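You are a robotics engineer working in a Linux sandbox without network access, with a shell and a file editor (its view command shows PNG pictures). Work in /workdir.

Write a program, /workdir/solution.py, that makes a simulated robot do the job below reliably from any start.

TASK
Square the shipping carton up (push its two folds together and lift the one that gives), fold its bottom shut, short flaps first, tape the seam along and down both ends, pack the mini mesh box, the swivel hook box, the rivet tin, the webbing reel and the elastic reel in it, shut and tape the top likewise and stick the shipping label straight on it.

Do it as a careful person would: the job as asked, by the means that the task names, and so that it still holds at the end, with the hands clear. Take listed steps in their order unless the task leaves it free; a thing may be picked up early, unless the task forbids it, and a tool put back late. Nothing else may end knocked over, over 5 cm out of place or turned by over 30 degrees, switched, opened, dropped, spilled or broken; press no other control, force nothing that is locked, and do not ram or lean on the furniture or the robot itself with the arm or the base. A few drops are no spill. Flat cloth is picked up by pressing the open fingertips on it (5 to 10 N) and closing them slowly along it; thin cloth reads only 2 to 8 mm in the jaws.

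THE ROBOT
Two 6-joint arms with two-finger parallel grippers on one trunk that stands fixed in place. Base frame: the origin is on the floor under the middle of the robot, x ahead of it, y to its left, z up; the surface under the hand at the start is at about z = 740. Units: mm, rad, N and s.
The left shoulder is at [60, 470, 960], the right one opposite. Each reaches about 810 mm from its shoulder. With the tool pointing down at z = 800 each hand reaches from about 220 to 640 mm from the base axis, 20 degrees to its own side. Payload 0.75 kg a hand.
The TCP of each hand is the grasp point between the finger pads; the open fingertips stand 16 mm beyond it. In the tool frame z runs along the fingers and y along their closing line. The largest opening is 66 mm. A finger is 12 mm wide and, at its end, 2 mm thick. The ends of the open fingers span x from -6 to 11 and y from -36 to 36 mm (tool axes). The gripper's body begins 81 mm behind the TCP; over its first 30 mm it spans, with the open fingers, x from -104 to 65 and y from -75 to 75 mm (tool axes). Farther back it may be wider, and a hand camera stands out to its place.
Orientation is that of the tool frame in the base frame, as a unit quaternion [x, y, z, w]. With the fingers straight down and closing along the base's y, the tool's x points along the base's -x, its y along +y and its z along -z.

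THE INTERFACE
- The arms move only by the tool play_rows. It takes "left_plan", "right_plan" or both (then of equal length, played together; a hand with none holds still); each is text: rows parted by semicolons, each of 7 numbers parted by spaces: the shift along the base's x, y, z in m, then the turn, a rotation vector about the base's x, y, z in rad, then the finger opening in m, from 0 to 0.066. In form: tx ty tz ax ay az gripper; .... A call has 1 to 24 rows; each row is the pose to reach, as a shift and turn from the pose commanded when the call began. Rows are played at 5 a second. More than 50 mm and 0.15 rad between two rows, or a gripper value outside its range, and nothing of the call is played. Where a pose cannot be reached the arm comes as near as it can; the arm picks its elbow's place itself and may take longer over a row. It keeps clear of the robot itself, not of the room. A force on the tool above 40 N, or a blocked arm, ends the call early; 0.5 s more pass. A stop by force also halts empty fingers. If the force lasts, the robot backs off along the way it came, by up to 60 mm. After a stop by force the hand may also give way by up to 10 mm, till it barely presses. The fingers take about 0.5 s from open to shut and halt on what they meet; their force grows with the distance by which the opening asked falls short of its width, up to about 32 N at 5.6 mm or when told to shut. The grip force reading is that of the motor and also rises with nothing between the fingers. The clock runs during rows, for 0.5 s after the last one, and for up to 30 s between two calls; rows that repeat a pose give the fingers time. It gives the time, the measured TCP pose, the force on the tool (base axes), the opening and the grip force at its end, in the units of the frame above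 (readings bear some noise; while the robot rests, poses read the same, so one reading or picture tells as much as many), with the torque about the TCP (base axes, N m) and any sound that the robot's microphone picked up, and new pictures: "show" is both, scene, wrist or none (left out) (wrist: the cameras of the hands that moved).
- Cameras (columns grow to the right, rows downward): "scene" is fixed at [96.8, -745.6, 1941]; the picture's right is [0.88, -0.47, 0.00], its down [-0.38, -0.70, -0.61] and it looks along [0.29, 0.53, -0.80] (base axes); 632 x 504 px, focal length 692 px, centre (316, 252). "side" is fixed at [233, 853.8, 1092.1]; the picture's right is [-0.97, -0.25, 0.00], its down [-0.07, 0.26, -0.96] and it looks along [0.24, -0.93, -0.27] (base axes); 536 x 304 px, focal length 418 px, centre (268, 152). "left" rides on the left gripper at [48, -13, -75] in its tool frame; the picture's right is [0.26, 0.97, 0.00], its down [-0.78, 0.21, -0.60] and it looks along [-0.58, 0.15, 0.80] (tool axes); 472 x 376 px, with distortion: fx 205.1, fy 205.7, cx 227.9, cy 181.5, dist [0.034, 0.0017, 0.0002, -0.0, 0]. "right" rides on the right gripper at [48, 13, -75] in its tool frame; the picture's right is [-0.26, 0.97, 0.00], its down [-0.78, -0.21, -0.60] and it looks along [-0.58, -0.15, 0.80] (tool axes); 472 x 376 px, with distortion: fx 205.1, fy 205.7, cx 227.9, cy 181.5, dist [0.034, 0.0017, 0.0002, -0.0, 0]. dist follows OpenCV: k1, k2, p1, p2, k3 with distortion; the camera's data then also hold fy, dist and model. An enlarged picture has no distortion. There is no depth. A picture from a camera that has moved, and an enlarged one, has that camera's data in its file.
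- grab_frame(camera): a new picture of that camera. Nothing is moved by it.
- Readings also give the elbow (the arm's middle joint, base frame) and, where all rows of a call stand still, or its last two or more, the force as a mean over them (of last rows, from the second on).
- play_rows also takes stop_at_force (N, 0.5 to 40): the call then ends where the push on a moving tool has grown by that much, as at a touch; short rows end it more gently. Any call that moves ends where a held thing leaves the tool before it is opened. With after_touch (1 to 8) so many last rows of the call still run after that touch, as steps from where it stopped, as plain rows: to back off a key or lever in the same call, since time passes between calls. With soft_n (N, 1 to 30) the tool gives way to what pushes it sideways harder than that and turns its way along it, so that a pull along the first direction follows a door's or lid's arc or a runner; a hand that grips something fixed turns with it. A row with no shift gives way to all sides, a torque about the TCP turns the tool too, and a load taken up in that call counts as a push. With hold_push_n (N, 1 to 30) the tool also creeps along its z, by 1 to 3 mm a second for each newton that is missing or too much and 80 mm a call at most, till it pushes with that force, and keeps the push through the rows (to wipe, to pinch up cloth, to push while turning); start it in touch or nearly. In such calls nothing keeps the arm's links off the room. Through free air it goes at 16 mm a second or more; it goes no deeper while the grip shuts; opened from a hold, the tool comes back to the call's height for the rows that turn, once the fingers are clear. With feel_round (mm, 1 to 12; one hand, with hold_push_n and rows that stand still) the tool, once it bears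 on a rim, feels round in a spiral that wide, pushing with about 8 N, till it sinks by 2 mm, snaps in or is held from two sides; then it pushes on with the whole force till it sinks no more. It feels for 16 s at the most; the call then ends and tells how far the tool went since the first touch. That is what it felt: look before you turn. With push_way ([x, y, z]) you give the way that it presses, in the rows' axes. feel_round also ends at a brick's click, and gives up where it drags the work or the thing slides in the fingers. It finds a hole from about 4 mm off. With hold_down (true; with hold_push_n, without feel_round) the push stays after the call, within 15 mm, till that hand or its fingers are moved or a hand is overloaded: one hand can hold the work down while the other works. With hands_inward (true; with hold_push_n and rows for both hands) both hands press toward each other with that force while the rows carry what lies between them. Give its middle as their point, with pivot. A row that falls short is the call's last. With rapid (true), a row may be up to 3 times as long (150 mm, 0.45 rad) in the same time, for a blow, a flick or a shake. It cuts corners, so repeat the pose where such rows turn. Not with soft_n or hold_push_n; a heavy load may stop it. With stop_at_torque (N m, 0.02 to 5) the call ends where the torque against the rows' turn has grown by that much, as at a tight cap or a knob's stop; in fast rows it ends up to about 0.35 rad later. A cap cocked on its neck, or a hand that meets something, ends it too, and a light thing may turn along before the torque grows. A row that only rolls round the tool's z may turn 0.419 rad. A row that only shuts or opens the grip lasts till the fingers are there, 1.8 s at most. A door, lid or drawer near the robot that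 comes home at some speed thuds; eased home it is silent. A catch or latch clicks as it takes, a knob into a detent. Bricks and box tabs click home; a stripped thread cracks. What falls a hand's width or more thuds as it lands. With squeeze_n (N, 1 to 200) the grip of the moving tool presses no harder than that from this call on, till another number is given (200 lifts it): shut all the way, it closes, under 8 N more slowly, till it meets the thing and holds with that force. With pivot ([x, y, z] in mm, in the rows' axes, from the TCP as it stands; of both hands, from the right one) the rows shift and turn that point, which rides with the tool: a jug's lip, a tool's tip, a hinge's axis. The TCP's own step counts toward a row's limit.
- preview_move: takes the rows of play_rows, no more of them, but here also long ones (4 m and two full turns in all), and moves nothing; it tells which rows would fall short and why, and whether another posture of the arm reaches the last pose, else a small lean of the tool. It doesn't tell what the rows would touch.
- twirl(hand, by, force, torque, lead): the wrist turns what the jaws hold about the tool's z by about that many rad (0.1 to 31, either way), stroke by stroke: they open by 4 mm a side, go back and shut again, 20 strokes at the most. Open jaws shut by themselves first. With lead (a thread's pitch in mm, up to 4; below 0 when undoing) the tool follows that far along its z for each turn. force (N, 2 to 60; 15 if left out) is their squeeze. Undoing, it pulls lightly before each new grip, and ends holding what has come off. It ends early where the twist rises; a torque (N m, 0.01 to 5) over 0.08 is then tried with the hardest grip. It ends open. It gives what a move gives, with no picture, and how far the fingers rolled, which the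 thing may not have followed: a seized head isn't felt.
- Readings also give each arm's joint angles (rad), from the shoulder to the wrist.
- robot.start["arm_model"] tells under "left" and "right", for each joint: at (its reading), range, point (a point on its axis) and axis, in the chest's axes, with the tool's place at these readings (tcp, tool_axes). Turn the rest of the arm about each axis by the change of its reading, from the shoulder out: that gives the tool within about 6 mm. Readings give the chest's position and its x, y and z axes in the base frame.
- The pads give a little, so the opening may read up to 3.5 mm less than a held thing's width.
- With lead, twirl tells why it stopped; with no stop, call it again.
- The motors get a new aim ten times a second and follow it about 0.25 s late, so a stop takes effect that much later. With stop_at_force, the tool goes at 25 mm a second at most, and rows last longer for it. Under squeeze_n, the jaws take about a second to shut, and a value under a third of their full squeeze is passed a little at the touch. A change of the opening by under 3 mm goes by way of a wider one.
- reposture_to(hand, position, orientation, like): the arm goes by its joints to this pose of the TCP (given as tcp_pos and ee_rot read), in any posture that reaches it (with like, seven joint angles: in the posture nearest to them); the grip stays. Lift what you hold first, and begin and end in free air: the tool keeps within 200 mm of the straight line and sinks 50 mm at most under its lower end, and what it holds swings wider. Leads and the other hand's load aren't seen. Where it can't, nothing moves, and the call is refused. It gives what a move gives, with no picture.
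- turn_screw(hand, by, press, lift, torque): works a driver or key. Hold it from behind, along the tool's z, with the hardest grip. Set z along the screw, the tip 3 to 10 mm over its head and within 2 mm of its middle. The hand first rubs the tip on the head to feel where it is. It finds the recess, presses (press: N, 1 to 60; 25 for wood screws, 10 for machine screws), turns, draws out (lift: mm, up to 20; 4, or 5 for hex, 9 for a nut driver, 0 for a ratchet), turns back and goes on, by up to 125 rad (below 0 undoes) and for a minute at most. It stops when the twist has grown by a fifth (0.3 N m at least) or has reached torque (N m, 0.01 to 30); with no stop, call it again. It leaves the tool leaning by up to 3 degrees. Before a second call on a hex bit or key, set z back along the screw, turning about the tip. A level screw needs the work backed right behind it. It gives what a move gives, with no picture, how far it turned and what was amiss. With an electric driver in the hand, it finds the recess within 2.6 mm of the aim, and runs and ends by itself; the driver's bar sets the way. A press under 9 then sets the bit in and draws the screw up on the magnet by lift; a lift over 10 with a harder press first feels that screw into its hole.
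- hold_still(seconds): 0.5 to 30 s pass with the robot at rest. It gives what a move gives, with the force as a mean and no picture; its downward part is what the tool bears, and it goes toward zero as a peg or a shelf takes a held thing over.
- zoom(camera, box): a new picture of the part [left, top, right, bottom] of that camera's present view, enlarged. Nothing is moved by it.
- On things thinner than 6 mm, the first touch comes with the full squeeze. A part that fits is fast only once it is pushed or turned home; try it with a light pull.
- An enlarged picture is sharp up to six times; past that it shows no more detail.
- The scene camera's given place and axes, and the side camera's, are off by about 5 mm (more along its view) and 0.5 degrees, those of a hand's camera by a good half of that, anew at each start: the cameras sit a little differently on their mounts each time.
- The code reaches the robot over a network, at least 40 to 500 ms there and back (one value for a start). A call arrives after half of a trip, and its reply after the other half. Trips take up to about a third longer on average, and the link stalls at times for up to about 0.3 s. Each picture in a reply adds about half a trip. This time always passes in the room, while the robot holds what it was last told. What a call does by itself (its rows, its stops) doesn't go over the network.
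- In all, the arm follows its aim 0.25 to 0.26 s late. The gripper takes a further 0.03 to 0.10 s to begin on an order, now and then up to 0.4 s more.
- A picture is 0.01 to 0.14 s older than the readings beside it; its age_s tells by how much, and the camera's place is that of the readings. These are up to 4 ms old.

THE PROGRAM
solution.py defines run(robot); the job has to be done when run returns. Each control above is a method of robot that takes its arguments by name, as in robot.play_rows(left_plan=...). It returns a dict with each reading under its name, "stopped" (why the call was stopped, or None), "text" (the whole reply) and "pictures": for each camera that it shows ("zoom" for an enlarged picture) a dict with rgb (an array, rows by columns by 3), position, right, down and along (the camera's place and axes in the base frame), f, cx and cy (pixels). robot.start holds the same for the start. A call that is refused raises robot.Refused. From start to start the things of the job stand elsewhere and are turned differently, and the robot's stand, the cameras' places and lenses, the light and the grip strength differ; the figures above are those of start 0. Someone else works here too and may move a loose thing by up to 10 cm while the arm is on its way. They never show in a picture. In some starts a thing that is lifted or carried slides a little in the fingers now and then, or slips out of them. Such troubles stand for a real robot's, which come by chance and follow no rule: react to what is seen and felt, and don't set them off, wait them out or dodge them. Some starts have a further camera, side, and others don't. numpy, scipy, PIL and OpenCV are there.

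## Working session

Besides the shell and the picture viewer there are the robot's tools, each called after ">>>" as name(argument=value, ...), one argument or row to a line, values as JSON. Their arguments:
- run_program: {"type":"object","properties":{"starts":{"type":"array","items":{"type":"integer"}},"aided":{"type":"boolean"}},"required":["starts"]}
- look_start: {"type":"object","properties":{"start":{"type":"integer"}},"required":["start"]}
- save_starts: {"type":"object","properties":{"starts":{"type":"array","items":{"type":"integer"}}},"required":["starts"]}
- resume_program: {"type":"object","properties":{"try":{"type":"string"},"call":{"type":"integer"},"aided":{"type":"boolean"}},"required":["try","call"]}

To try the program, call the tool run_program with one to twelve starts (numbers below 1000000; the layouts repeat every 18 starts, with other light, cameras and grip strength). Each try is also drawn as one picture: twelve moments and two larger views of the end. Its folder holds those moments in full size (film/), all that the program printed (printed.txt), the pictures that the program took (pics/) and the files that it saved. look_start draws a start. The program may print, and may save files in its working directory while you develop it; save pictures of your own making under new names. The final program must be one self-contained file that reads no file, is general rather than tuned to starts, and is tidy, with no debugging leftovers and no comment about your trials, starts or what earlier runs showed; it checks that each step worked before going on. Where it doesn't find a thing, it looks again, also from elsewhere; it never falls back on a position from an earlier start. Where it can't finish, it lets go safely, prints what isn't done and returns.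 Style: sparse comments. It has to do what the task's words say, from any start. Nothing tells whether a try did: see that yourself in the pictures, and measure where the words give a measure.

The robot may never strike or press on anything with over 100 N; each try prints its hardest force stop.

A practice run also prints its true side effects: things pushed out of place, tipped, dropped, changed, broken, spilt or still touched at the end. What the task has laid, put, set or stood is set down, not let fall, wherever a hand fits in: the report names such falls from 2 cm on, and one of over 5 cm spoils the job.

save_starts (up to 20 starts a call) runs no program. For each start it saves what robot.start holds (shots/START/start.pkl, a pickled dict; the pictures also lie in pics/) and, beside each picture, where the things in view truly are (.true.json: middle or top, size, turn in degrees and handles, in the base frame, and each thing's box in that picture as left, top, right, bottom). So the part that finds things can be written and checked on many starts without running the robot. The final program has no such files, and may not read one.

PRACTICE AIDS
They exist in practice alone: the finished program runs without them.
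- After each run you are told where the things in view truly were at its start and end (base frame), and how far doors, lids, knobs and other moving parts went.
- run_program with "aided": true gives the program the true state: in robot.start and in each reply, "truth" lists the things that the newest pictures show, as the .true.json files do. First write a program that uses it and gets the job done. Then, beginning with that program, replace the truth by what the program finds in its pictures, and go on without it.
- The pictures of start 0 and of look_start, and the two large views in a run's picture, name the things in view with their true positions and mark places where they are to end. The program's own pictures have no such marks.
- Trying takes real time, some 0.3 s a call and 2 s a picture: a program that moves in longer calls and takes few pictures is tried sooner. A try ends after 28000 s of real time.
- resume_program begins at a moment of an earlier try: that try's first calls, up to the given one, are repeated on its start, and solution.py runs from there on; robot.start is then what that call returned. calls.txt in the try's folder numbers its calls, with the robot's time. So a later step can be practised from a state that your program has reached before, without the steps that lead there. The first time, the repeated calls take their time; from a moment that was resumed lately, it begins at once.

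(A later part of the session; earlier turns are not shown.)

>>> run_program(
  starts=[113,115,116,102,105,106,107,109,103,100,111,108],
)

```text
start 113: the program ran to its end; ended at 1012 s after 546 calls; force stops 4, the hardest at 56 N; side effects: picking tray was pushed out of place; picture: runs/096_start113/film.png
truly, at the start (base frame, mm): shipping carton middle [315.0, -4.0, 742.0], turned -85.0 degrees; mini mesh box middle [648.0, 250.0, 762.0], turned -86.0 degrees; shipping carton inside top [270.0, -8.0, 828.0], turned -85.0 degrees; swivel hook box middle [560.0, 290.0, 757.0], turned -86.0 degrees; rivet tin middle [567.0, 188.0, 756.0], turned -86.0 degrees; webbing reel middle [473.0, 289.0, 759.0], turned -86.0 degrees; elastic reel middle [479.0, 189.0, 765.0], turned -86.0 degrees; shipping label middle [706.0, -410.0, 815.0], turned -89.0 degrees; navy mesh sample middle [359.0, 605.0, 757.0]; shipping carton back bottom flap middle [236.0, -182.0, 752.0], turned to 0.0 degrees (shut 90.0, open 0.0); shipping carton back wall middle [329.0, -174.0, 752.0], turned to 178.0 degrees (shut 90.0, open 0.0); shipping carton front bottom flap middle [221.0, -12.0, 742.0], turned to 0.0 degrees (shut 90.0, open 0.0); shipping carton left bottom flap middle [222.0, 23.0, 749.0], turned to 0.0 degrees (shut 90.0, open 0.0); shipping carton left wall middle [312.0, 31.0, 749.0], turned to 2.0 degrees (shut 90.0, open 0.0); shipping carton right bottom flap middle [242.0, -216.0, 745.0], turned to -0.0 degrees (shut 90.0, open 0.0); shipping carton right wall middle [332.0, -209.0, 745.0], turned to 2.0 degrees (shut 90.0, open 0.0)
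truly, at the end (base frame, mm): shipping carton middle [315.0, -86.0, 792.0], turned 145.0 degrees; mini mesh box middle [351.0, -3.0, 763.0], turned -124.0 degrees; shipping carton inside top [364.0, -15.0, 748.0], turned 145.0 degrees; swivel hook box middle [283.0, 20.0, 760.0], turned -119.0 degrees; rivet tin middle [408.0, -54.0, 759.0], turned 173.0 degrees; webbing reel middle [332.0, -32.0, 797.0], turned 175.0 degrees; elastic reel middle [367.0, 21.0, 803.0], turned 171.0 degrees; shipping label middle [706.0, -410.0, 815.0], turned -89.0 degrees; shipping carton front top flap middle [298.0, -110.0, 875.0], turned to -42.5 degrees (shut 90.0, open 0.0); blue tape gun middle [488.0, -375.0, 769.0], turned -20.0 degrees; picking tray middle [482.0, 368.0, 746.0], turned -86.0 degrees; shipping carton back top flap middle [428.0, 82.0, 875.0], turned to -42.7 degrees (shut 90.0, open 0.0); shipping carton left top flap middle [428.0, -60.0, 849.0], turned to 77.2 degrees (shut 90.0, open 0.0); shipping carton right top flap middle [293.0, 35.0, 862.0], turned to 57.8 degrees (shut 90.0, open 0.0); shipping carton left wall middle [463.0, -83.0, 792.0], turned to 89.2 degrees (shut 90.0, open 0.0); shipping carton back wall middle [412.0, 58.0, 792.0], turned to 90.8 degrees (shut 90.0, open 0.0)
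truly, parts that move: shipping carton back bottom flap turns from 90 (shut) to 0 (open) degrees: 0 at the start, -1.4 to 90.3 on the way, 90 at the end; shipping carton back wall turns from 90 (shut) to 0 (open) degrees: 178 at the start, 45 to 178 on the way, 90.8 at the end; shipping carton front bottom flap turns from 90 (shut) to 0 (open) degrees: 0 at the start, -1.4 to 90.3 on the way, 90 at the end; shipping carton left bottom flap turns from 90 (shut) to 0 (open) degrees: 0 at the start, 0 to 146 on the way, 89.7 at the end; shipping carton left wall turns from 90 (shut) to 0 (open) degrees: 2 at the start, 2 to 135 on the way, 89.2 at the end; shipping carton right bottom flap turns from 90 (shut) to 0 (open) degrees: -0 at the start, -0 to 142.3 on the way, 89.7 at the end; shipping carton right wall turns from 90 (shut) to 0 (open) degrees: 2 at the start, 2 to 135 on the way, 89.2 at the end; shipping carton right top flap turns from 90 (shut) to 0 (open) degrees: -0 at the start, -0 to 97.6 on the way, 57.8 at the end
Stopped: the short flaps do not stay down. Not done: folding the short top flaps, folding the long top flaps, taping the top, labelling, putting the tray back.

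start 115: the program ran to its end; ended at 1165 s after 652 calls; force stops 0; side effects: none; picture: runs/096_start115/film.png
truly, at the start (base frame, mm): shipping carton middle [479.0, 42.0, 742.0], turned -102.0 degrees; mini mesh box middle [376.0, 383.0, 762.0], turned 80.0 degrees; shipping carton inside top [435.0, 52.0, 828.0], turned -102.0 degrees; swivel hook box middle [452.0, 324.0, 757.0], turned 80.0 degrees; rivet tin middle [470.0, 424.0, 756.0], turned 80.0 degrees; webbing reel middle [536.0, 303.0, 759.0], turned 80.0 degrees; elastic reel middle [554.0, 402.0, 765.0], turned 80.0 degrees; shipping label middle [716.0, -348.0, 815.0], turned -89.0 degrees; shipping carton back bottom flap middle [351.0, -104.0, 752.0], turned to 0.0 degrees (shut 90.0, open 0.0); shipping carton front bottom flap middle [387.0, 62.0, 742.0], turned to 0.0 degrees (shut 90.0, open 0.0); shipping carton right bottom flap middle [347.0, -139.0, 745.0], turned to -0.0 degrees (shut 90.0, open 0.0); shipping carton left bottom flap middle [398.0, 96.0, 749.0], turned to 0.0 degrees (shut 90.0, open 0.0); shipping carton back wall middle [443.0, -124.0, 752.0], turned to 178.0 degrees (shut 90.0, open 0.0); shipping carton right wall middle [435.0, -158.0, 745.0], turned to 2.0 degrees (shut 90.0, open 0.0); shipping carton left wall middle [486.0, 77.0, 749.0], turned to 2.0 degrees (shut 90.0, open 0.0); shipping carton back top flap middle [534.0, -144.0, 752.0], turned to 0.0 degrees (shut 90.0, open 0.0)
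truly, at the end (base frame, mm): shipping carton middle [303.0, -76.0, 792.0], turned 146.0 degrees; mini mesh box middle [353.0, -4.0, 761.0], turned 54.0 degrees; shipping carton inside top [352.0, -4.0, 748.0], turned 146.0 degrees; swivel hook box middle [275.0, 33.0, 760.0], turned 59.0 degrees; rivet tin middle [413.0, -61.0, 759.0], turned -28.0 degrees; webbing reel middle [337.0, -27.0, 794.0], turned -34.0 degrees; elastic reel middle [372.0, 21.0, 800.0], turned -35.0 degrees; shipping label middle [324.0, -38.0, 845.0], turned 56.0 degrees; blue tape gun middle [467.0, -352.0, 769.0], turned -6.0 degrees; picking tray middle [464.0, 367.0, 746.0], turned 80.0 degrees; shipping carton front top flap middle [328.0, -40.0, 843.0], turned to 90.2 degrees (shut 90.0, open 0.0); shipping carton left top flap middle [416.0, -48.0, 839.0], turned to 89.9 degrees (shut 90.0, open 0.0); shipping carton right top flap middle [287.0, 41.0, 839.0], turned to 89.9 degrees (shut 90.0, open 0.0); shipping carton back top flap middle [375.0, 33.0, 843.0], turned to 90.1 degrees (shut 90.0, open 0.0); shipping carton back wall middle [400.0, 69.0, 792.0], turned to 90.8 degrees (shut 90.0, open 0.0); shipping carton left wall middle [452.0, -72.0, 792.0], turned to 89.2 degrees (shut 90.0, open 0.0)
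truly, parts that move: shipping carton back bottom flap turns from 90 (shut) to 0 (open) degrees: 0 at the start, -1.5 to 90.3 on the way, 90 at the end; shipping carton front bottom flap turns from 90 (shut) to 0 (open) degrees: 0 at the start, -1.4 to 90.3 on the way, 90 at the end; shipping carton right bottom flap turns from 90 (shut) to 0 (open) degrees: -0 at the start, -0 to 143.4 on the way, 89.7 at the end; shipping carton left bottom flap turns from 90 (shut) to 0 (open) degrees: 0 at the start, 0 to 146.3 on the way, 89.7 at the end; shipping carton back wall turns from 90 (shut) to 0 (open) degrees: 178 at the start, 45 to 178 on the way, 90.8 at the end; shipping carton right wall turns from 90 (shut) to 0 (open) degrees: 2 at the start, 2 to 135 on the way, 89.2 at the end; shipping carton left wall turns from 90 (shut) to 0 (open) degrees: 2 at the start, 2 to 135 on the way, 89.2 at the end; shipping carton back top flap turns from 90 (shut) to 0 (open) degrees: 0 at the start, -75.4 to 90.3 on the way, 90.1 at the end
The carton is packed, taped and labelled.

start 116: the program ran to its end; ended at 1352 s after 676 calls; force stops 0; side effects: none; picture: runs/096_start116/film.png
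truly, at the start (base frame, mm): shipping carton middle [452.0, 128.0, 742.0], turned -118.0 degrees; mini mesh box middle [483.0, 398.0, 762.0], turned 93.0 degrees; shipping carton inside top [413.0, 149.0, 828.0], turned -118.0 degrees; swivel hook box middle [570.0, 358.0, 757.0], turned 93.0 degrees; rivet tin middle [565.0, 460.0, 756.0], turned 93.0 degrees; webbing reel middle [657.0, 357.0, 759.0], turned 93.0 degrees; elastic reel middle [652.0, 457.0, 765.0], turned 93.0 degrees; shipping label middle [644.0, -299.0, 815.0], turned -93.0 degrees; shipping carton back wall middle [371.0, -21.0, 752.0], turned to 178.0 degrees (shut 90.0, open 0.0); shipping carton right wall middle [354.0, -52.0, 745.0], turned to 2.0 degrees (shut 90.0, open 0.0); shipping carton back bottom flap middle [288.0, 23.0, 752.0], turned to 0.0 degrees (shut 90.0, open 0.0); shipping carton right bottom flap middle [275.0, -9.0, 745.0], turned to -0.0 degrees (shut 90.0, open 0.0); shipping carton back top flap middle [454.0, -66.0, 752.0], turned to 0.0 degrees (shut 90.0, open 0.0); shipping carton right top flap middle [433.0, -95.0, 745.0], turned to -0.0 degrees (shut 90.0, open 0.0); shipping carton front bottom flap middle [369.0, 173.0, 742.0], turned to 0.0 degrees (shut 90.0, open 0.0); shipping carton left wall middle [469.0, 159.0, 749.0], turned to 2.0 degrees (shut 90.0, open 0.0)
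truly, at the end (base frame, mm): shipping carton middle [307.0, -76.0, 792.0], turned 144.0 degrees; mini mesh box middle [352.0, -2.0, 761.0], turned 53.0 degrees; shipping carton inside top [358.0, -6.0, 748.0], turned 144.0 degrees; swivel hook box middle [280.0, 34.0, 760.0], turned 58.0 degrees; rivet tin middle [414.0, -62.0, 759.0], turned -37.0 degrees; webbing reel middle [334.0, -29.0, 794.0], turned -15.0 degrees; elastic reel middle [370.0, 21.0, 800.0], turned -37.0 degrees; shipping label middle [329.0, -40.0, 845.0], turned 54.0 degrees; blue tape gun middle [410.0, -308.0, 769.0], turned 13.0 degrees; shipping carton right top flap middle [294.0, 42.0, 839.0], turned to 89.9 degrees (shut 90.0, open 0.0); shipping carton left top flap middle [421.0, -52.0, 839.0], turned to 89.9 degrees (shut 90.0, open 0.0); shipping carton front top flap middle [333.0, -41.0, 843.0], turned to 90.2 degrees (shut 90.0, open 0.0); shipping carton back top flap middle [382.0, 31.0, 843.0], turned to 90.1 degrees (shut 90.0, open 0.0); shipping carton back wall middle [407.0, 66.0, 792.0], turned to 90.8 degrees (shut 90.0, open 0.0); picking tray middle [576.0, 404.0, 746.0], turned 94.0 degrees; shipping carton right wall middle [259.0, 67.0, 792.0], turned to 89.2 degrees (shut 90.0, open 0.0)
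truly, parts that move: shipping carton back wall turns from 90 (shut) to 0 (open) degrees: 178 at the start, 45 to 178 on the way, 90.8 at the end; shipping carton right wall turns from 90 (shut) to 0 (open) degrees: 2 at the start, 2 to 135.1 on the way, 89.2 at the end; shipping carton back bottom flap turns from 90 (shut) to 0 (open) degrees: 0 at the start, -1.5 to 90.3 on the way, 90 at the end; shipping carton right bottom flap turns from 90 (shut) to 0 (open) degrees: -0 at the start, -0 to 143 on the way, 89.7 at the end; shipping carton back top flap turns from 90 (shut) to 0 (open) degrees: 0 at the start, -76.4 to 90.3 on the way, 90.1 at the end; shipping carton right top flap turns from 90 (shut) to 0 (open) degrees: -0 at the start, -0 to 139.3 on the way, 89.9 at the end; shipping carton front bottom flap turns from 90 (shut) to 0 (open) degrees: 0 at the start, -1.4 to 90.3 on the way, 90 at the end; shipping carton left wall turns from 90 (shut) to 0 (open) degrees: 2 at the start, 2 to 135.1 on the way, 89.2 at the end
The carton is packed, taped and labelled.

start 102: the program ran to its end; ended at 1159 s after 569 calls; force stops 4, the hardest at 56 N; side effects: picking tray was pushed out of place; picture: runs/096_start102/film.png
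truly, at the start (base frame, mm): shipping carton middle [395.0, 143.0, 742.0], turned -76.0 degrees; mini mesh box middle [673.0, 500.0, 762.0], turned 6.0 degrees; shipping carton inside top [352.0, 132.0, 828.0], turned -76.0 degrees; swivel hook box middle [637.0, 411.0, 757.0], turned 6.0 degrees; rivet tin middle [739.0, 421.0, 756.0], turned 6.0 degrees; webbing reel middle [641.0, 324.0, 759.0], turned 6.0 degrees; elastic reel middle [740.0, 334.0, 765.0], turned 6.0 degrees; shipping label middle [640.0, -303.0, 815.0], turned -93.0 degrees; shipping carton back bottom flap middle [346.0, -45.0, 752.0], turned to 0.0 degrees (shut 90.0, open 0.0); shipping carton right bottom flap middle [358.0, -78.0, 745.0], turned to -0.0 degrees (shut 90.0, open 0.0); shipping carton back wall middle [437.0, -22.0, 752.0], turned to 178.0 degrees (shut 90.0, open 0.0); shipping carton right wall middle [445.0, -56.0, 745.0], turned to 2.0 degrees (shut 90.0, open 0.0); shipping carton front bottom flap middle [304.0, 120.0, 742.0], turned to 0.0 degrees (shut 90.0, open 0.0); shipping carton back top flap middle [528.0, 1.0, 752.0], turned to 0.0 degrees (shut 90.0, open 0.0); shipping carton right top flap middle [532.0, -34.0, 745.0], turned to -0.0 degrees (shut 90.0, open 0.0); shipping carton left bottom flap middle [299.0, 155.0, 749.0], turned to 0.0 degrees (shut 90.0, open 0.0)
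truly, at the end (base frame, mm): shipping carton middle [303.0, -70.0, 876.0], turned -29.0 degrees; mini mesh box middle [491.0, 548.0, 762.0], turned 7.0 degrees; shipping carton inside top [345.0, 6.0, 921.0], turned -29.0 degrees; swivel hook box middle [482.0, 473.0, 757.0], turned 7.0 degrees; rivet tin middle [584.0, 485.0, 756.0], turned 7.0 degrees; webbing reel middle [488.0, 387.0, 759.0], turned 7.0 degrees; elastic reel middle [587.0, 398.0, 765.0], turned 7.0 degrees; shipping label middle [640.0, -303.0, 815.0], turned -93.0 degrees; blue tape gun middle [410.0, -294.0, 769.0], turned 0.0 degrees; shipping carton front bottom flap middle [300.0, -75.0, 970.0], turned to -8.1 degrees (shut 90.0, open 0.0); shipping carton right bottom flap middle [480.0, -78.0, 965.0], turned to 12.2 degrees (shut 90.0, open 0.0); shipping carton right wall middle [484.0, -86.0, 876.0], turned to 57.8 degrees (shut 90.0, open 0.0); shipping carton left bottom flap middle [277.0, 25.0, 965.0], turned to 12.5 degrees (shut 90.0, open 0.0); picking tray middle [528.0, 474.0, 746.0], turned 7.0 degrees; shipping carton back bottom flap middle [456.0, 21.0, 970.0], turned to -7.0 degrees (shut 90.0, open 0.0); shipping carton left wall middle [272.0, 33.0, 876.0], turned to 57.8 degrees (shut 90.0, open 0.0)
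truly, parts that move: shipping carton back bottom flap turns from 90 (shut) to 0 (open) degrees: 0 at the start, -20.1 to 0 on the way, -7 at the end; shipping carton right bottom flap turns from 90 (shut) to 0 (open) degrees: -0 at the start, -0 to 34.6 on the way, 12.2 at the end; shipping carton back wall turns from 90 (shut) to 0 (open) degrees: 178 at the start, 45 to 178 on the way, 122.2 at the end; shipping carton right wall turns from 90 (shut) to 0 (open) degrees: 2 at the start, 2 to 135 on the way, 57.8 at the end; shipping carton front bottom flap turns from 90 (shut) to 0 (open) degrees: 0 at the start, -21.3 to 0.1 on the way, -8.1 at the end; shipping carton back top flap turns from 90 (shut) to 0 (open) degrees: 0 at the start, -0.3 to 1.3 on the way, 0.5 at the end; shipping carton right top flap turns from 90 (shut) to 0 (open) degrees: -0 at the start, -1.4 to -0 on the way, -1.1 at the end; shipping carton left bottom flap turns from 90 (shut) to 0 (open) degrees: 0 at the start, 0 to 32.4 on the way, 12.5 at the end
Stopped: the short flaps do not stay down. Not done: folding the short bottom flaps, folding the long bottom flaps, taping the bottom, turning the carton over, spreading the long top flaps, packing, folding the short top flaps, folding the long top flaps, taping the top, labelling, putting the tray back.

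start 105: the program ran to its end; ended at 1591 s after 790 calls; force stops 0; side effects: none; picture: runs/096_start105/film.png
truly, at the start (base frame, mm): shipping carton middle [453.0, 130.0, 742.0], turned -98.0 degrees; mini mesh box middle [563.0, 517.0, 762.0], turned 0.0 degrees; shipping carton inside top [409.0, 136.0, 828.0], turned -98.0 degrees; swivel hook box middle [518.0, 432.0, 757.0], turned 0.0 degrees; rivet tin middle [620.0, 432.0, 756.0], turned 0.0 degrees; webbing reel middle [513.0, 345.0, 759.0], turned 0.0 degrees; elastic reel middle [613.0, 345.0, 765.0], turned 0.0 degrees; shipping label middle [696.0, -312.0, 815.0], turned -97.0 degrees; shipping carton back bottom flap middle [338.0, -26.0, 752.0], turned to 0.0 degrees (shut 90.0, open 0.0); shipping carton right bottom flap middle [337.0, -61.0, 745.0], turned to -0.0 degrees (shut 90.0, open 0.0); shipping carton back wall middle [431.0, -38.0, 752.0], turned to 178.0 degrees (shut 90.0, open 0.0); shipping carton right wall middle [426.0, -73.0, 745.0], turned to 2.0 degrees (shut 90.0, open 0.0); shipping carton front bottom flap middle [360.0, 143.0, 742.0], turned to 0.0 degrees (shut 90.0, open 0.0); shipping carton back top flap middle [524.0, -51.0, 752.0], turned to 0.0 degrees (shut 90.0, open 0.0); shipping carton left bottom flap middle [369.0, 177.0, 749.0], turned to 0.0 degrees (shut 90.0, open 0.0); shipping carton right top flap middle [515.0, -85.0, 745.0], turned to -0.0 degrees (shut 90.0, open 0.0)
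truly, at the end (base frame, mm): shipping carton middle [310.0, -67.0, 792.0], turned 145.0 degrees; mini mesh box middle [361.0, 5.0, 761.0], turned -126.0 degrees; shipping carton inside top [360.0, 4.0, 748.0], turned 145.0 degrees; swivel hook box middle [280.0, 40.0, 760.0], turned -121.0 degrees; rivet tin middle [421.0, -53.0, 759.0], turned -128.0 degrees; webbing reel middle [341.0, -23.0, 794.0], turned -126.0 degrees; elastic reel middle [377.0, 28.0, 800.0], turned -126.0 degrees; shipping label middle [334.0, -29.0, 845.0], turned 55.0 degrees; blue tape gun middle [406.0, -279.0, 769.0], turned 0.0 degrees; shipping carton back top flap middle [383.0, 41.0, 843.0], turned to 90.1 degrees (shut 90.0, open 0.0); shipping carton back wall middle [408.0, 76.0, 792.0], turned to 90.8 degrees (shut 90.0, open 0.0); shipping carton left top flap middle [423.0, -41.0, 839.0], turned to 89.9 degrees (shut 90.0, open 0.0); shipping carton front top flap middle [335.0, -32.0, 843.0], turned to 90.2 degrees (shut 90.0, open 0.0); picking tray middle [567.0, 431.0, 746.0], turned 1.0 degrees; shipping carton left wall middle [459.0, -66.0, 792.0], turned to 89.2 degrees (shut 90.0, open 0.0); shipping carton back bottom flap middle [383.0, 41.0, 742.0], turned to 90.0 degrees (shut 90.0, open 0.0)
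truly, parts that move: shipping carton back bottom flap turns from 90 (shut) to 0 (open) degrees: 0 at the start, -1.5 to 90.3 on the way, 90 at the end; shipping carton right bottom flap turns from 90 (shut) to 0 (open) degrees: -0 at the start, -0 to 140.2 on the way, 89.7 at the end; shipping carton back wall turns from 90 (shut) to 0 (open) degrees: 178 at the start, 45 to 178 on the way, 90.8 at the end; shipping carton right wall turns from 90 (shut) to 0 (open) degrees: 2 at the start, 2 to 135 on the way, 89.2 at the end; shipping carton front bottom flap turns from 90 (shut) to 0 (open) degrees: 0 at the start, -1.4 to 90.3 on the way, 90 at the end; shipping carton back top flap turns from 90 (shut) to 0 (open) degrees: 0 at the start, -76.4 to 90.3 on the way, 90.1 at the end; shipping carton left bottom flap turns from 90 (shut) to 0 (open) degrees: 0 at the start, 0 to 145.8 on the way, 89.7 at the end; shipping carton right top flap turns from 90 (shut) to 0 (open) degrees: -0 at the start, -0 to 139.3 on the way, 89.9 at the end
The carton is packed, taped and labelled.

start 106: the program ran to its end; ended at 550 s after 291 calls; force stops 0; side effects: picking tray was pushed out of place; tape gun is still touched; picture: runs/096_start106/film.png
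truly, at the start (base frame, mm): shipping carton middle [477.0, -42.0, 742.0], turned -83.0 degrees; mini mesh box middle [524.0, 330.0, 762.0], turned -2.0 degrees; shipping carton inside top [433.0, -47.0, 828.0], turned -83.0 degrees; swivel hook box middle [476.0, 246.0, 757.0], turned -2.0 degrees; rivet tin middle [578.0, 243.0, 756.0], turned -2.0 degrees; webbing reel middle [468.0, 160.0, 759.0], turned -2.0 degrees; elastic reel middle [568.0, 156.0, 765.0], turned -2.0 degrees; shipping label middle [709.0, -440.0, 815.0], turned -115.0 degrees; shipping carton back bottom flap middle [405.0, -222.0, 752.0], turned to 0.0 degrees (shut 90.0, open 0.0); shipping carton front bottom flap middle [384.0, -53.0, 742.0], turned to 0.0 degrees (shut 90.0, open 0.0); shipping carton left bottom flap middle [384.0, -18.0, 749.0], turned to 0.0 degrees (shut 90.0, open 0.0); shipping carton right bottom flap middle [413.0, -256.0, 745.0], turned to -0.0 degrees (shut 90.0, open 0.0); shipping carton back wall middle [498.0, -211.0, 752.0], turned to 178.0 degrees (shut 90.0, open 0.0); shipping carton left wall middle [473.0, -7.0, 749.0], turned to 2.0 degrees (shut 90.0, open 0.0); shipping carton right wall middle [502.0, -246.0, 745.0], turned to 2.0 degrees (shut 90.0, open 0.0); picking tray middle [521.0, 240.0, 746.0], turned -2.0 degrees
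truly, at the end (base frame, mm): shipping carton middle [314.0, -81.0, 876.0], turned -33.0 degrees; mini mesh box middle [518.0, 474.0, 762.0], turned -2.0 degrees; shipping carton inside top [361.0, -9.0, 921.0], turned -33.0 degrees; swivel hook box middle [470.0, 391.0, 757.0], turned -2.0 degrees; rivet tin middle [571.0, 387.0, 756.0], turned -2.0 degrees; webbing reel middle [461.0, 304.0, 759.0], turned -2.0 degrees; elastic reel middle [561.0, 300.0, 765.0], turned -2.0 degrees; shipping label middle [709.0, -440.0, 815.0], turned -115.0 degrees; blue tape gun middle [219.0, -456.0, 769.0], turned 83.0 degrees; shipping carton front bottom flap middle [337.0, -45.0, 927.0], turned to 90.2 degrees (shut 90.0, open 0.0); shipping carton right bottom flap middle [429.0, -52.0, 923.0], turned to 90.0 degrees (shut 90.0, open 0.0); shipping carton back wall middle [411.0, 62.0, 876.0], turned to 91.1 degrees (shut 90.0, open 0.0); shipping carton right wall middle [465.0, -76.0, 876.0], turned to 88.9 degrees (shut 90.0, open 0.0); picking tray middle [514.0, 384.0, 746.0], turned -2.0 degrees; shipping carton left bottom flap middle [296.0, 33.0, 923.0], turned to 90.0 degrees (shut 90.0, open 0.0); shipping carton left wall middle [261.0, 57.0, 876.0], turned to 88.9 degrees (shut 90.0, open 0.0)
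truly, parts that move: shipping carton back bottom flap turns from 90 (shut) to 0 (open) degrees: 0 at the start, -1.5 to 90.3 on the way, 90.3 at the end; shipping carton front bottom flap turns from 90 (shut) to 0 (open) degrees: 0 at the start, -1.4 to 90.3 on the way, 90.2 at the end; shipping carton left bottom flap turns from 90 (shut) to 0 (open) degrees: 0 at the start, 0 to 146.1 on the way, 90 at the end; shipping carton right bottom flap turns from 90 (shut) to 0 (open) degrees: -0 at the start, -0 to 140.4 on the way, 90 at the end; shipping carton back wall turns from 90 (shut) to 0 (open) degrees: 178 at the start, 45 to 178 on the way, 91.1 at the end; shipping carton left wall turns from 90 (shut) to 0 (open) degrees: 2 at the start, 2 to 135 on the way, 88.9 at the end; shipping carton right wall turns from 90 (shut) to 0 (open) degrees: 2 at the start, 2 to 135 on the way, 88.9 at the end; shipping carton left top flap turns from 90 (shut) to 0 (open) degrees: 0 at the start, 0 to 0 on the way, 0 at the end
Stopped: the right hand cannot reach [ 663. -285.  891.]. Not done: taping the bottom, turning the carton over, spreading the long top flaps, packing, folding the short top flaps, folding the long top flaps, taping the top, labelling, putting the tray back.

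start 107: the program ran to its end; ended at 818 s after 470 calls; force stops 1, the hardest at 40 N; side effects: picking tray was pushed out of place; picture: runs/096_start107/film.png
truly, at the start (base frame, mm): shipping carton middle [396.0, 5.0, 742.0], turned -87.0 degrees; mini mesh box middle [341.0, 398.0, 762.0], turned 13.0 degrees; shipping carton inside top [351.0, 2.0, 828.0], turned -87.0 degrees; swivel hook box middle [316.0, 305.0, 757.0], turned 13.0 degrees; rivet tin middle [415.0, 328.0, 756.0], turned 13.0 degrees; webbing reel middle [331.0, 219.0, 759.0], turned 13.0 degrees; elastic reel middle [428.0, 241.0, 765.0], turned 13.0 degrees; shipping label middle [649.0, -408.0, 815.0], turned -82.0 degrees; shipping carton back bottom flap middle [311.0, -170.0, 752.0], turned to 0.0 degrees (shut 90.0, open 0.0); shipping carton back wall middle [405.0, -165.0, 752.0], turned to 178.0 degrees (shut 90.0, open 0.0); shipping carton front bottom flap middle [302.0, 0.0, 742.0], turned to 0.0 degrees (shut 90.0, open 0.0); shipping carton left bottom flap middle [304.0, 35.0, 749.0], turned to 0.0 degrees (shut 90.0, open 0.0); shipping carton left wall middle [394.0, 40.0, 749.0], turned to 2.0 degrees (shut 90.0, open 0.0); shipping carton back top flap middle [499.0, -160.0, 752.0], turned to 0.0 degrees (shut 90.0, open 0.0); shipping carton front top flap middle [490.0, 10.0, 742.0], turned to 0.0 degrees (shut 90.0, open 0.0); shipping carton left top flap middle [484.0, 45.0, 749.0], turned to 0.0 degrees (shut 90.0, open 0.0)
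truly, at the end (base frame, mm): shipping carton middle [301.0, -81.0, 792.0], turned 145.0 degrees; mini mesh box middle [349.0, -11.0, 762.0], turned -125.0 degrees; shipping carton inside top [351.0, -10.0, 748.0], turned 145.0 degrees; swivel hook box middle [271.0, 27.0, 760.0], turned -121.0 degrees; rivet tin middle [409.0, -69.0, 759.0], turned -102.0 degrees; webbing reel middle [336.0, 312.0, 759.0], turned 14.0 degrees; elastic reel middle [428.0, 335.0, 765.0], turned 13.0 degrees; shipping label middle [649.0, -408.0, 815.0], turned -82.0 degrees; blue tape gun middle [363.0, -339.0, 769.0], turned -27.0 degrees; picking tray middle [360.0, 404.0, 746.0], turned 13.0 degrees; shipping carton front top flap middle [284.0, -105.0, 875.0], turned to -43.0 degrees (shut 90.0, open 0.0); shipping carton back top flap middle [413.0, 89.0, 875.0], turned to -42.8 degrees (shut 90.0, open 0.0); shipping carton left top flap middle [449.0, -78.0, 882.0], turned to -0.0 degrees (shut 90.0, open 0.0); shipping carton right top flap middle [249.0, 61.0, 882.0], turned to -0.0 degrees (shut 90.0, open 0.0); shipping carton back wall middle [396.0, 65.0, 792.0], turned to 92.0 degrees (shut 90.0, open 0.0); shipping carton left wall middle [449.0, -78.0, 792.0], turned to 88.0 degrees (shut 90.0, open 0.0)
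truly, parts that move: shipping carton back bottom flap turns from 90 (shut) to 0 (open) degrees: 0 at the start, -1.4 to 90.3 on the way, 90 at the end; shipping carton back wall turns from 90 (shut) to 0 (open) degrees: 178 at the start, 45 to 178 on the way, 92 at the end; shipping carton front bottom flap turns from 90 (shut) to 0 (open) degrees: 0 at the start, -1.3 to 90.3 on the way, 90 at the end; shipping carton left bottom flap turns from 90 (shut) to 0 (open) degrees: 0 at the start, 0 to 146.3 on the way, 89.7 at the end; shipping carton left wall turns from 90 (shut) to 0 (open) degrees: 2 at the start, 2 to 135 on the way, 88 at the end; shipping carton back top flap turns from 90 (shut) to 0 (open) degrees: 0 at the start, -76 to 2.9 on the way, -42.8 at the end; shipping carton front top flap turns from 90 (shut) to 0 (open) degrees: 0 at the start, -76.1 to 2.5 on the way, -43 at the end; shipping carton left top flap turns from 90 (shut) to 0 (open) degrees: 0 at the start, 0 to 0 on the way, -0 at the end
Stopped: the webbing reel cannot be gripped. Not done: packing, folding the short top flaps, folding the long top flaps, taping the top, labelling, putting the tray back.

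start 109: the program ran to its end; ended at 1289 s after 681 calls; force stops 1, the hardest at 42 N; side effects: none; picture: runs/096_start109/film.png
truly, at the start (base frame, mm): shipping carton middle [426.0, 79.0, 742.0], turned -89.0 degrees; mini mesh box middle [742.0, 366.0, 762.0], turned -78.0 degrees; shipping carton inside top [382.0, 78.0, 828.0], turned -89.0 degrees; swivel hook box middle [650.0, 392.0, 757.0], turned -78.0 degrees; rivet tin middle [671.0, 292.0, 756.0], turned -78.0 degrees; webbing reel middle [564.0, 378.0, 759.0], turned -78.0 degrees; elastic reel middle [585.0, 281.0, 765.0], turned -78.0 degrees; shipping label middle [690.0, -325.0, 815.0], turned -92.0 degrees; shipping carton back bottom flap middle [336.0, -93.0, 752.0], turned to 0.0 degrees (shut 90.0, open 0.0); shipping carton right bottom flap middle [341.0, -128.0, 745.0], turned to -0.0 degrees (shut 90.0, open 0.0); shipping carton back wall middle [430.0, -91.0, 752.0], turned to 178.0 degrees (shut 90.0, open 0.0); shipping carton front bottom flap middle [333.0, 77.0, 742.0], turned to 0.0 degrees (shut 90.0, open 0.0); shipping carton right wall middle [431.0, -126.0, 745.0], turned to 2.0 degrees (shut 90.0, open 0.0); shipping carton left bottom flap middle [336.0, 112.0, 749.0], turned to 0.0 degrees (shut 90.0, open 0.0); shipping carton left wall middle [426.0, 114.0, 749.0], turned to 2.0 degrees (shut 90.0, open 0.0); shipping carton left top flap middle [516.0, 116.0, 749.0], turned to 0.0 degrees (shut 90.0, open 0.0)
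truly, at the end (base frame, mm): shipping carton middle [301.0, -64.0, 792.0], turned 145.0 degrees; mini mesh box middle [351.0, 4.0, 761.0], turned -126.0 degrees; shipping carton inside top [351.0, 7.0, 748.0], turned 145.0 degrees; swivel hook box middle [277.0, 45.0, 760.0], turned -121.0 degrees; rivet tin middle [413.0, -51.0, 759.0], turned 168.0 degrees; webbing reel middle [335.0, -20.0, 794.0], turned 167.0 degrees; elastic reel middle [371.0, 30.0, 800.0], turned 166.0 degrees; shipping label middle [326.0, -25.0, 845.0], turned 55.0 degrees; blue tape gun middle [442.0, -308.0, 769.0], turned 8.0 degrees; shipping carton right top flap middle [286.0, 53.0, 839.0], turned to 89.9 degrees (shut 90.0, open 0.0); shipping carton back top flap middle [374.0, 44.0, 843.0], turned to 90.1 degrees (shut 90.0, open 0.0); shipping carton back wall middle [399.0, 79.0, 792.0], turned to 90.8 degrees (shut 90.0, open 0.0); shipping carton left top flap middle [414.0, -38.0, 839.0], turned to 89.9 degrees (shut 90.0, open 0.0); shipping carton front top flap middle [326.0, -29.0, 843.0], turned to 90.2 degrees (shut 90.0, open 0.0); shipping carton right wall middle [251.0, 78.0, 792.0], turned to 89.2 degrees (shut 90.0, open 0.0); shipping carton left wall middle [450.0, -63.0, 792.0], turned to 89.2 degrees (shut 90.0, open 0.0)
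truly, parts that move: shipping carton back bottom flap turns from 90 (shut) to 0 (open) degrees: 0 at the start, -1.4 to 90.3 on the way, 90 at the end; shipping carton right bottom flap turns from 90 (shut) to 0 (open) degrees: -0 at the start, -0 to 143 on the way, 89.7 at the end; shipping carton back wall turns from 90 (shut) to 0 (open) degrees: 178 at the start, 45 to 178 on the way, 90.8 at the end; shipping carton front bottom flap turns from 90 (shut) to 0 (open) degrees: 0 at the start, -1.2 to 90.3 on the way, 90 at the end; shipping carton right wall turns from 90 (shut) to 0 (open) degrees: 2 at the start, 2 to 135 on the way, 89.2 at the end; shipping carton left bottom flap turns from 90 (shut) to 0 (open) degrees: 0 at the start, 0 to 146.2 on the way, 89.7 at the end; shipping carton left wall turns from 90 (shut) to 0 (open) degrees: 2 at the start, 2 to 135 on the way, 89.2 at the end; shipping carton left top flap turns from 90 (shut) to 0 (open) degrees: 0 at the start, 0 to 141.3 on the way, 89.9 at the end
The carton is packed, taped and labelled.

start 103: the program ran to its end; ended at 1400 s after 682 calls; force stops 0; side effects: none; picture: runs/096_start103/film.png
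truly, at the start (base frame, mm): shipping carton middle [465.0, 38.0, 742.0], turned -100.0 degrees; mini mesh box middle [406.0, 343.0, 762.0], turned 97.0 degrees; shipping carton inside top [421.0, 46.0, 828.0], turned -100.0 degrees; swivel hook box middle [496.0, 309.0, 757.0], turned 97.0 degrees; rivet tin middle [484.0, 410.0, 756.0], turned 97.0 degrees; webbing reel middle [583.0, 314.0, 759.0], turned 97.0 degrees; elastic reel middle [571.0, 413.0, 765.0], turned 97.0 degrees; shipping label middle [672.0, -316.0, 815.0], turned -122.0 degrees; picking tray middle [496.0, 354.0, 746.0], turned 97.0 degrees; shipping carton back bottom flap middle [342.0, -112.0, 752.0], turned to 0.0 degrees (shut 90.0, open 0.0); shipping carton back wall middle [435.0, -129.0, 752.0], turned to 178.0 degrees (shut 90.0, open 0.0); shipping carton right bottom flap middle [340.0, -147.0, 745.0], turned to -0.0 degrees (shut 90.0, open 0.0); shipping carton front bottom flap middle [373.0, 55.0, 742.0], turned to 0.0 degrees (shut 90.0, open 0.0); shipping carton left bottom flap middle [383.0, 89.0, 749.0], turned to 0.0 degrees (shut 90.0, open 0.0); shipping carton right wall middle [428.0, -164.0, 745.0], turned to 2.0 degrees (shut 90.0, open 0.0); shipping carton left wall middle [471.0, 73.0, 749.0], turned to 2.0 degrees (shut 90.0, open 0.0)
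truly, at the end (base frame, mm): shipping carton middle [300.0, -71.0, 792.0], turned 145.0 degrees; mini mesh box middle [349.0, -2.0, 761.0], turned 54.0 degrees; shipping carton inside top [350.0, 0.0, 748.0], turned 145.0 degrees; swivel hook box middle [275.0, 37.0, 760.0], turned 59.0 degrees; rivet tin middle [414.0, -53.0, 759.0], turned -11.0 degrees; webbing reel middle [333.0, -28.0, 794.0], turned -13.0 degrees; elastic reel middle [368.0, 23.0, 800.0], turned -37.0 degrees; shipping label middle [324.0, -32.0, 845.0], turned 55.0 degrees; blue tape gun middle [429.0, -378.0, 769.0], turned -5.0 degrees; picking tray middle [500.0, 358.0, 746.0], turned 98.0 degrees; shipping carton left top flap middle [413.0, -45.0, 839.0], turned to 89.9 degrees (shut 90.0, open 0.0); shipping carton front top flap middle [325.0, -35.0, 843.0], turned to 90.2 degrees (shut 90.0, open 0.0); shipping carton right top flap middle [285.0, 47.0, 839.0], turned to 89.9 degrees (shut 90.0, open 0.0); shipping carton back top flap middle [374.0, 37.0, 843.0], turned to 90.1 degrees (shut 90.0, open 0.0); shipping carton back wall middle [398.0, 73.0, 792.0], turned to 90.8 degrees (shut 90.0, open 0.0); shipping carton left wall middle [449.0, -69.0, 792.0], turned to 89.2 degrees (shut 90.0, open 0.0)
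truly, parts that move: shipping carton back bottom flap turns from 90 (shut) to 0 (open) degrees: 0 at the start, -1.5 to 90.3 on the way, 90 at the end; shipping carton back wall turns from 90 (shut) to 0 (open) degrees: 178 at the start, 45 to 178 on the way, 90.8 at the end; shipping carton right bottom flap turns from 90 (shut) to 0 (open) degrees: -0 at the start, -0 to 144.1 on the way, 89.7 at the end; shipping carton front bottom flap turns from 90 (shut) to 0 (open) degrees: 0 at the start, -0.9 to 90.3 on the way, 90 at the end; shipping carton left bottom flap turns from 90 (shut) to 0 (open) degrees: 0 at the start, 0 to 146 on the way, 89.7 at the end; shipping carton right wall turns from 90 (shut) to 0 (open) degrees: 2 at the start, 2 to 135 on the way, 89.2 at the end; shipping carton left wall turns from 90 (shut) to 0 (open) degrees: 2 at the start, 2 to 135 on the way, 89.2 at the end; shipping carton left top flap turns from 90 (shut) to 0 (open) degrees: 0 at the start, 0 to 141.3 on the way, 89.9 at the end
The carton is packed, taped and labelled.

start 100: the program ran to its end; ended at 1275 s after 660 calls; force stops 0; side effects: none; picture: runs/096_start100/film.png
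truly, at the start (base frame, mm): shipping carton middle [385.0, 102.0, 742.0], turned -102.0 degrees; mini mesh box middle [605.0, 254.0, 762.0], turned 180.0 degrees; shipping carton inside top [341.0, 111.0, 828.0], turned -102.0 degrees; swivel hook box middle [650.0, 339.0, 757.0], turned 180.0 degrees; rivet tin middle [548.0, 339.0, 756.0], turned 180.0 degrees; webbing reel middle [655.0, 426.0, 759.0], turned 180.0 degrees; elastic reel middle [555.0, 426.0, 765.0], turned 180.0 degrees; shipping label middle [608.0, -333.0, 815.0], turned -76.0 degrees; shipping carton back wall middle [349.0, -64.0, 752.0], turned to 178.0 degrees (shut 90.0, open 0.0); shipping carton back bottom flap middle [258.0, -44.0, 752.0], turned to 0.0 degrees (shut 90.0, open 0.0); shipping carton right wall middle [342.0, -99.0, 745.0], turned to 2.0 degrees (shut 90.0, open 0.0); shipping carton back top flap middle [441.0, -84.0, 752.0], turned to 0.0 degrees (shut 90.0, open 0.0); shipping carton right bottom flap middle [254.0, -80.0, 745.0], turned to -0.0 degrees (shut 90.0, open 0.0); shipping carton left wall middle [392.0, 136.0, 749.0], turned to 2.0 degrees (shut 90.0, open 0.0); shipping carton front bottom flap middle [293.0, 122.0, 742.0], turned to 0.0 degrees (shut 90.0, open 0.0); shipping carton front top flap middle [477.0, 83.0, 742.0], turned to 0.0 degrees (shut 90.0, open 0.0)
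truly, at the end (base frame, mm): shipping carton middle [299.0, -76.0, 792.0], turned 144.0 degrees; mini mesh box middle [352.0, -4.0, 761.0], turned 52.0 degrees; shipping carton inside top [351.0, -6.0, 748.0], turned 144.0 degrees; swivel hook box middle [274.0, 34.0, 760.0], turned 57.0 degrees; rivet tin middle [409.0, -61.0, 759.0], turned 55.0 degrees; webbing reel middle [334.0, -34.0, 794.0], turned 52.0 degrees; elastic reel middle [369.0, 20.0, 800.0], turned 52.0 degrees; shipping label middle [325.0, -37.0, 845.0], turned 54.0 degrees; blue tape gun middle [356.0, -299.0, 769.0], turned -18.0 degrees; shipping carton left top flap middle [413.0, -53.0, 839.0], turned to 89.9 degrees (shut 90.0, open 0.0); shipping carton front top flap middle [325.0, -41.0, 843.0], turned to 90.2 degrees (shut 90.0, open 0.0); shipping carton right top flap middle [287.0, 42.0, 839.0], turned to 89.9 degrees (shut 90.0, open 0.0); shipping carton back top flap middle [375.0, 30.0, 843.0], turned to 90.1 degrees (shut 90.0, open 0.0); shipping carton back wall middle [401.0, 65.0, 792.0], turned to 90.8 degrees (shut 90.0, open 0.0); shipping carton left wall middle [448.0, -78.0, 792.0], turned to 89.2 degrees (shut 90.0, open 0.0); shipping carton right wall middle [252.0, 67.0, 792.0], turned to 89.2 degrees (shut 90.0, open 0.0)
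truly, parts that move: shipping carton back wall turns from 90 (shut) to 0 (open) degrees: 178 at the start, 45 to 178 on the way, 90.8 at the end; shipping carton back bottom flap turns from 90 (shut) to 0 (open) degrees: 0 at the start, -1.4 to 90.3 on the way, 90 at the end; shipping carton right wall turns from 90 (shut) to 0 (open) degrees: 2 at the start, 2 to 135 on the way, 89.2 at the end; shipping carton back top flap turns from 90 (shut) to 0 (open) degrees: 0 at the start, -76.1 to 90.3 on the way, 90.1 at the end; shipping carton right bottom flap turns from 90 (shut) to 0 (open) degrees: -0 at the start, -0 to 142.8 on the way, 89.7 at the end; shipping carton left wall turns from 90 (shut) to 0 (open) degrees: 2 at the start, 2 to 135 on the way, 89.2 at the end; shipping carton front bottom flap turns from 90 (shut) to 0 (open) degrees: 0 at the start, -1.4 to 90.3 on the way, 90 at the end; shipping carton front top flap turns from 90 (shut) to 0 (open) degrees: 0 at the start, -76.3 to 90.3 on the way, 90.2 at the end
The carton is packed, taped and labelled.

start 111: the program ran to its end; ended at 446 s after 214 calls; force stops 0; side effects: picking tray was pushed out of place; picture: runs/096_start111/film.png
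truly, at the start (base frame, mm): shipping carton middle [484.0, -4.0, 742.0], turned -120.0 degrees; mini mesh box middle [550.0, 313.0, 762.0], turned 96.0 degrees; shipping carton inside top [445.0, 18.0, 828.0], turned -120.0 degrees; swivel hook box middle [639.0, 277.0, 757.0], turned 96.0 degrees; rivet tin middle [629.0, 379.0, 756.0], turned 96.0 degrees; webbing reel middle [726.0, 281.0, 759.0], turned 96.0 degrees; elastic reel middle [716.0, 381.0, 765.0], turned 96.0 degrees; shipping label middle [697.0, -387.0, 815.0], turned -78.0 degrees; shipping carton back bottom flap middle [319.0, -106.0, 752.0], turned to 0.0 degrees (shut 90.0, open 0.0); shipping carton right bottom flap middle [305.0, -138.0, 745.0], turned to -0.0 degrees (shut 90.0, open 0.0); shipping carton back wall middle [400.0, -152.0, 752.0], turned to 178.0 degrees (shut 90.0, open 0.0); shipping carton right wall middle [383.0, -183.0, 745.0], turned to 2.0 degrees (shut 90.0, open 0.0); shipping carton left bottom flap middle [423.0, 71.0, 749.0], turned to 0.0 degrees (shut 90.0, open 0.0); shipping carton front bottom flap middle [402.0, 42.0, 742.0], turned to 0.0 degrees (shut 90.0, open 0.0); shipping carton back top flap middle [482.0, -198.0, 752.0], turned to 0.0 degrees (shut 90.0, open 0.0); shipping carton right top flap middle [461.0, -227.0, 745.0], turned to -0.0 degrees (shut 90.0, open 0.0)
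truly, at the end (base frame, mm): shipping carton middle [374.0, -125.0, 876.0], turned -22.0 degrees; mini mesh box middle [397.0, 368.0, 762.0], turned 97.0 degrees; shipping carton inside top [407.0, -45.0, 921.0], turned -22.0 degrees; swivel hook box middle [487.0, 334.0, 757.0], turned 97.0 degrees; rivet tin middle [474.0, 435.0, 756.0], turned 97.0 degrees; webbing reel middle [574.0, 339.0, 759.0], turned 97.0 degrees; elastic reel middle [561.0, 439.0, 765.0], turned 97.0 degrees; shipping label middle [697.0, -387.0, 815.0], turned -78.0 degrees; shipping carton front bottom flap middle [374.0, -125.0, 970.0], turned to 0.1 degrees (shut 90.0, open 0.0); blue tape gun middle [433.0, -398.0, 769.0], turned 6.0 degrees; shipping carton back bottom flap middle [404.0, 46.0, 970.0], turned to 0.0 degrees (shut 90.0, open 0.0); shipping carton right bottom flap middle [502.0, -85.0, 966.0], turned to -0.0 degrees (shut 90.0, open 0.0); picking tray middle [486.0, 379.0, 746.0], turned 97.0 degrees; shipping carton front top flap middle [374.0, -125.0, 783.0], turned to 0.2 degrees (shut 90.0, open 0.0); shipping carton back wall middle [404.0, 46.0, 876.0], turned to 77.8 degrees (shut 90.0, open 0.0); shipping carton right wall middle [502.0, -85.0, 876.0], turned to 102.2 degrees (shut 90.0, open 0.0)
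truly, parts that move: shipping carton back bottom flap turns from 90 (shut) to 0 (open) degrees: 0 at the start, 0 to 0 on the way, 0 at the end; shipping carton right bottom flap turns from 90 (shut) to 0 (open) degrees: -0 at the start, -0 to -0 on the way, -0 at the end; shipping carton back wall turns from 90 (shut) to 0 (open) degrees: 178 at the start, 45 to 178 on the way, 77.8 at the end; shipping carton right wall turns from 90 (shut) to 0 (open) degrees: 2 at the start, 2 to 135 on the way, 102.2 at the end; shipping carton left bottom flap turns from 90 (shut) to 0 (open) degrees: 0 at the start, 0 to 0 on the way, -0 at the end; shipping carton front bottom flap turns from 90 (shut) to 0 (open) degrees: 0 at the start, 0 to 0.1 on the way, 0.1 at the end; shipping carton back top flap turns from 90 (shut) to 0 (open) degrees: 0 at the start, -0.1 to 0.4 on the way, 0.2 at the end; shipping carton right top flap turns from 90 (shut) to 0 (open) degrees: -0 at the start, -0 to -0 on the way, -0 at the end
Stopped: the right hand cannot reach [ 546.  -92. 1005.]. Not done: folding the short bottom flaps, folding the long bottom flaps, taping the bottom, turning the carton over, spreading the long top flaps, packing, folding the short top flaps, folding the long top flaps, taping the top, labelling, putting the tray back.

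start 108: the program ran to its end; ended at 444 s after 220 calls; force stops 0; side effects: picking tray was pushed out of place; picture: runs/096_start108/film.png
truly, at the start (base frame, mm): shipping carton middle [445.0, -60.0, 742.0], turned -84.0 degrees; mini mesh box middle [599.0, 241.0, 762.0], turned -106.0 degrees; shipping carton inside top [400.0, -65.0, 828.0], turned -84.0 degrees; swivel hook box middle [529.0, 308.0, 757.0], turned -106.0 degrees; rivet tin middle [502.0, 210.0, 756.0], turned -106.0 degrees; webbing reel middle [447.0, 336.0, 759.0], turned -106.0 degrees; elastic reel middle [420.0, 240.0, 765.0], turned -106.0 degrees; shipping label middle [636.0, -415.0, 815.0], turned -95.0 degrees; navy mesh sample middle [359.0, 605.0, 757.0]; shipping carton left bottom flap middle [351.0, -35.0, 749.0], turned to 0.0 degrees (shut 90.0, open 0.0); shipping carton front bottom flap middle [351.0, -70.0, 742.0], turned to 0.0 degrees (shut 90.0, open 0.0); shipping carton left wall middle [441.0, -25.0, 749.0], turned to 2.0 degrees (shut 90.0, open 0.0); shipping carton back bottom flap middle [370.0, -239.0, 752.0], turned to 0.0 degrees (shut 90.0, open 0.0); shipping carton back wall middle [463.0, -229.0, 752.0], turned to 178.0 degrees (shut 90.0, open 0.0); shipping carton right bottom flap middle [378.0, -274.0, 745.0], turned to -0.0 degrees (shut 90.0, open 0.0); shipping carton left top flap middle [530.0, -16.0, 749.0], turned to 0.0 degrees (shut 90.0, open 0.0)
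truly, at the end (base frame, mm): shipping carton middle [374.0, -119.0, 876.0], turned -23.0 degrees; mini mesh box middle [579.0, 359.0, 762.0], turned -106.0 degrees; shipping carton inside top [407.0, -39.0, 921.0], turned -23.0 degrees; swivel hook box middle [510.0, 426.0, 757.0], turned -106.0 degrees; rivet tin middle [482.0, 328.0, 756.0], turned -106.0 degrees; webbing reel middle [428.0, 455.0, 759.0], turned -106.0 degrees; elastic reel middle [400.0, 359.0, 765.0], turned -106.0 degrees; shipping label middle [636.0, -415.0, 815.0], turned -95.0 degrees; shipping carton front bottom flap middle [374.0, -119.0, 970.0], turned to 0.2 degrees (shut 90.0, open 0.0); blue tape gun middle [421.0, -445.0, 769.0], turned -5.0 degrees; shipping carton back bottom flap middle [407.0, 52.0, 970.0], turned to 0.0 degrees (shut 90.0, open 0.0); shipping carton right bottom flap middle [503.0, -81.0, 966.0], turned to 0.0 degrees (shut 90.0, open 0.0); picking tray middle [493.0, 384.0, 746.0], turned -106.0 degrees; shipping carton front top flap middle [374.0, -119.0, 783.0], turned to 0.3 degrees (shut 90.0, open 0.0); shipping carton back wall middle [407.0, 52.0, 876.0], turned to 77.9 degrees (shut 90.0, open 0.0); shipping carton right wall middle [503.0, -81.0, 876.0], turned to 102.1 degrees (shut 90.0, open 0.0)
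truly, parts that move: shipping carton left bottom flap turns from 90 (shut) to 0 (open) degrees: 0 at the start, 0 to 0 on the way, -0 at the end; shipping carton front bottom flap turns from 90 (shut) to 0 (open) degrees: 0 at the start, 0 to 0.2 on the way, 0.2 at the end; shipping carton left wall turns from 90 (shut) to 0 (open) degrees: 2 at the start, 2 to 135 on the way, 102.1 at the end; shipping carton back bottom flap turns from 90 (shut) to 0 (open) degrees: 0 at the start, 0 to 0 on the way, 0 at the end; shipping carton back wall turns from 90 (shut) to 0 (open) degrees: 178 at the start, 45 to 178 on the way, 77.9 at the end; shipping carton right bottom flap turns from 90 (shut) to 0 (open) degrees: -0 at the start, -0 to -0 on the way, 0 at the end; shipping carton left top flap turns from 90 (shut) to 0 (open) degrees: 0 at the start, 0 to 0 on the way, 0 at the end; shipping carton back top flap turns from 90 (shut) to 0 (open) degrees: 0 at the start, -0.1 to 0.3 on the way, 0.2 at the end
Stopped: the right hand cannot reach [ 529.  -95. 1005.]. Not done: folding the short bottom flaps, folding the long bottom flaps, taping the bottom, turning the carton over, spreading the long top flaps, packing, folding the short top flaps, folding the long top flaps, taping the top, labelling, putting the tray back.
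```

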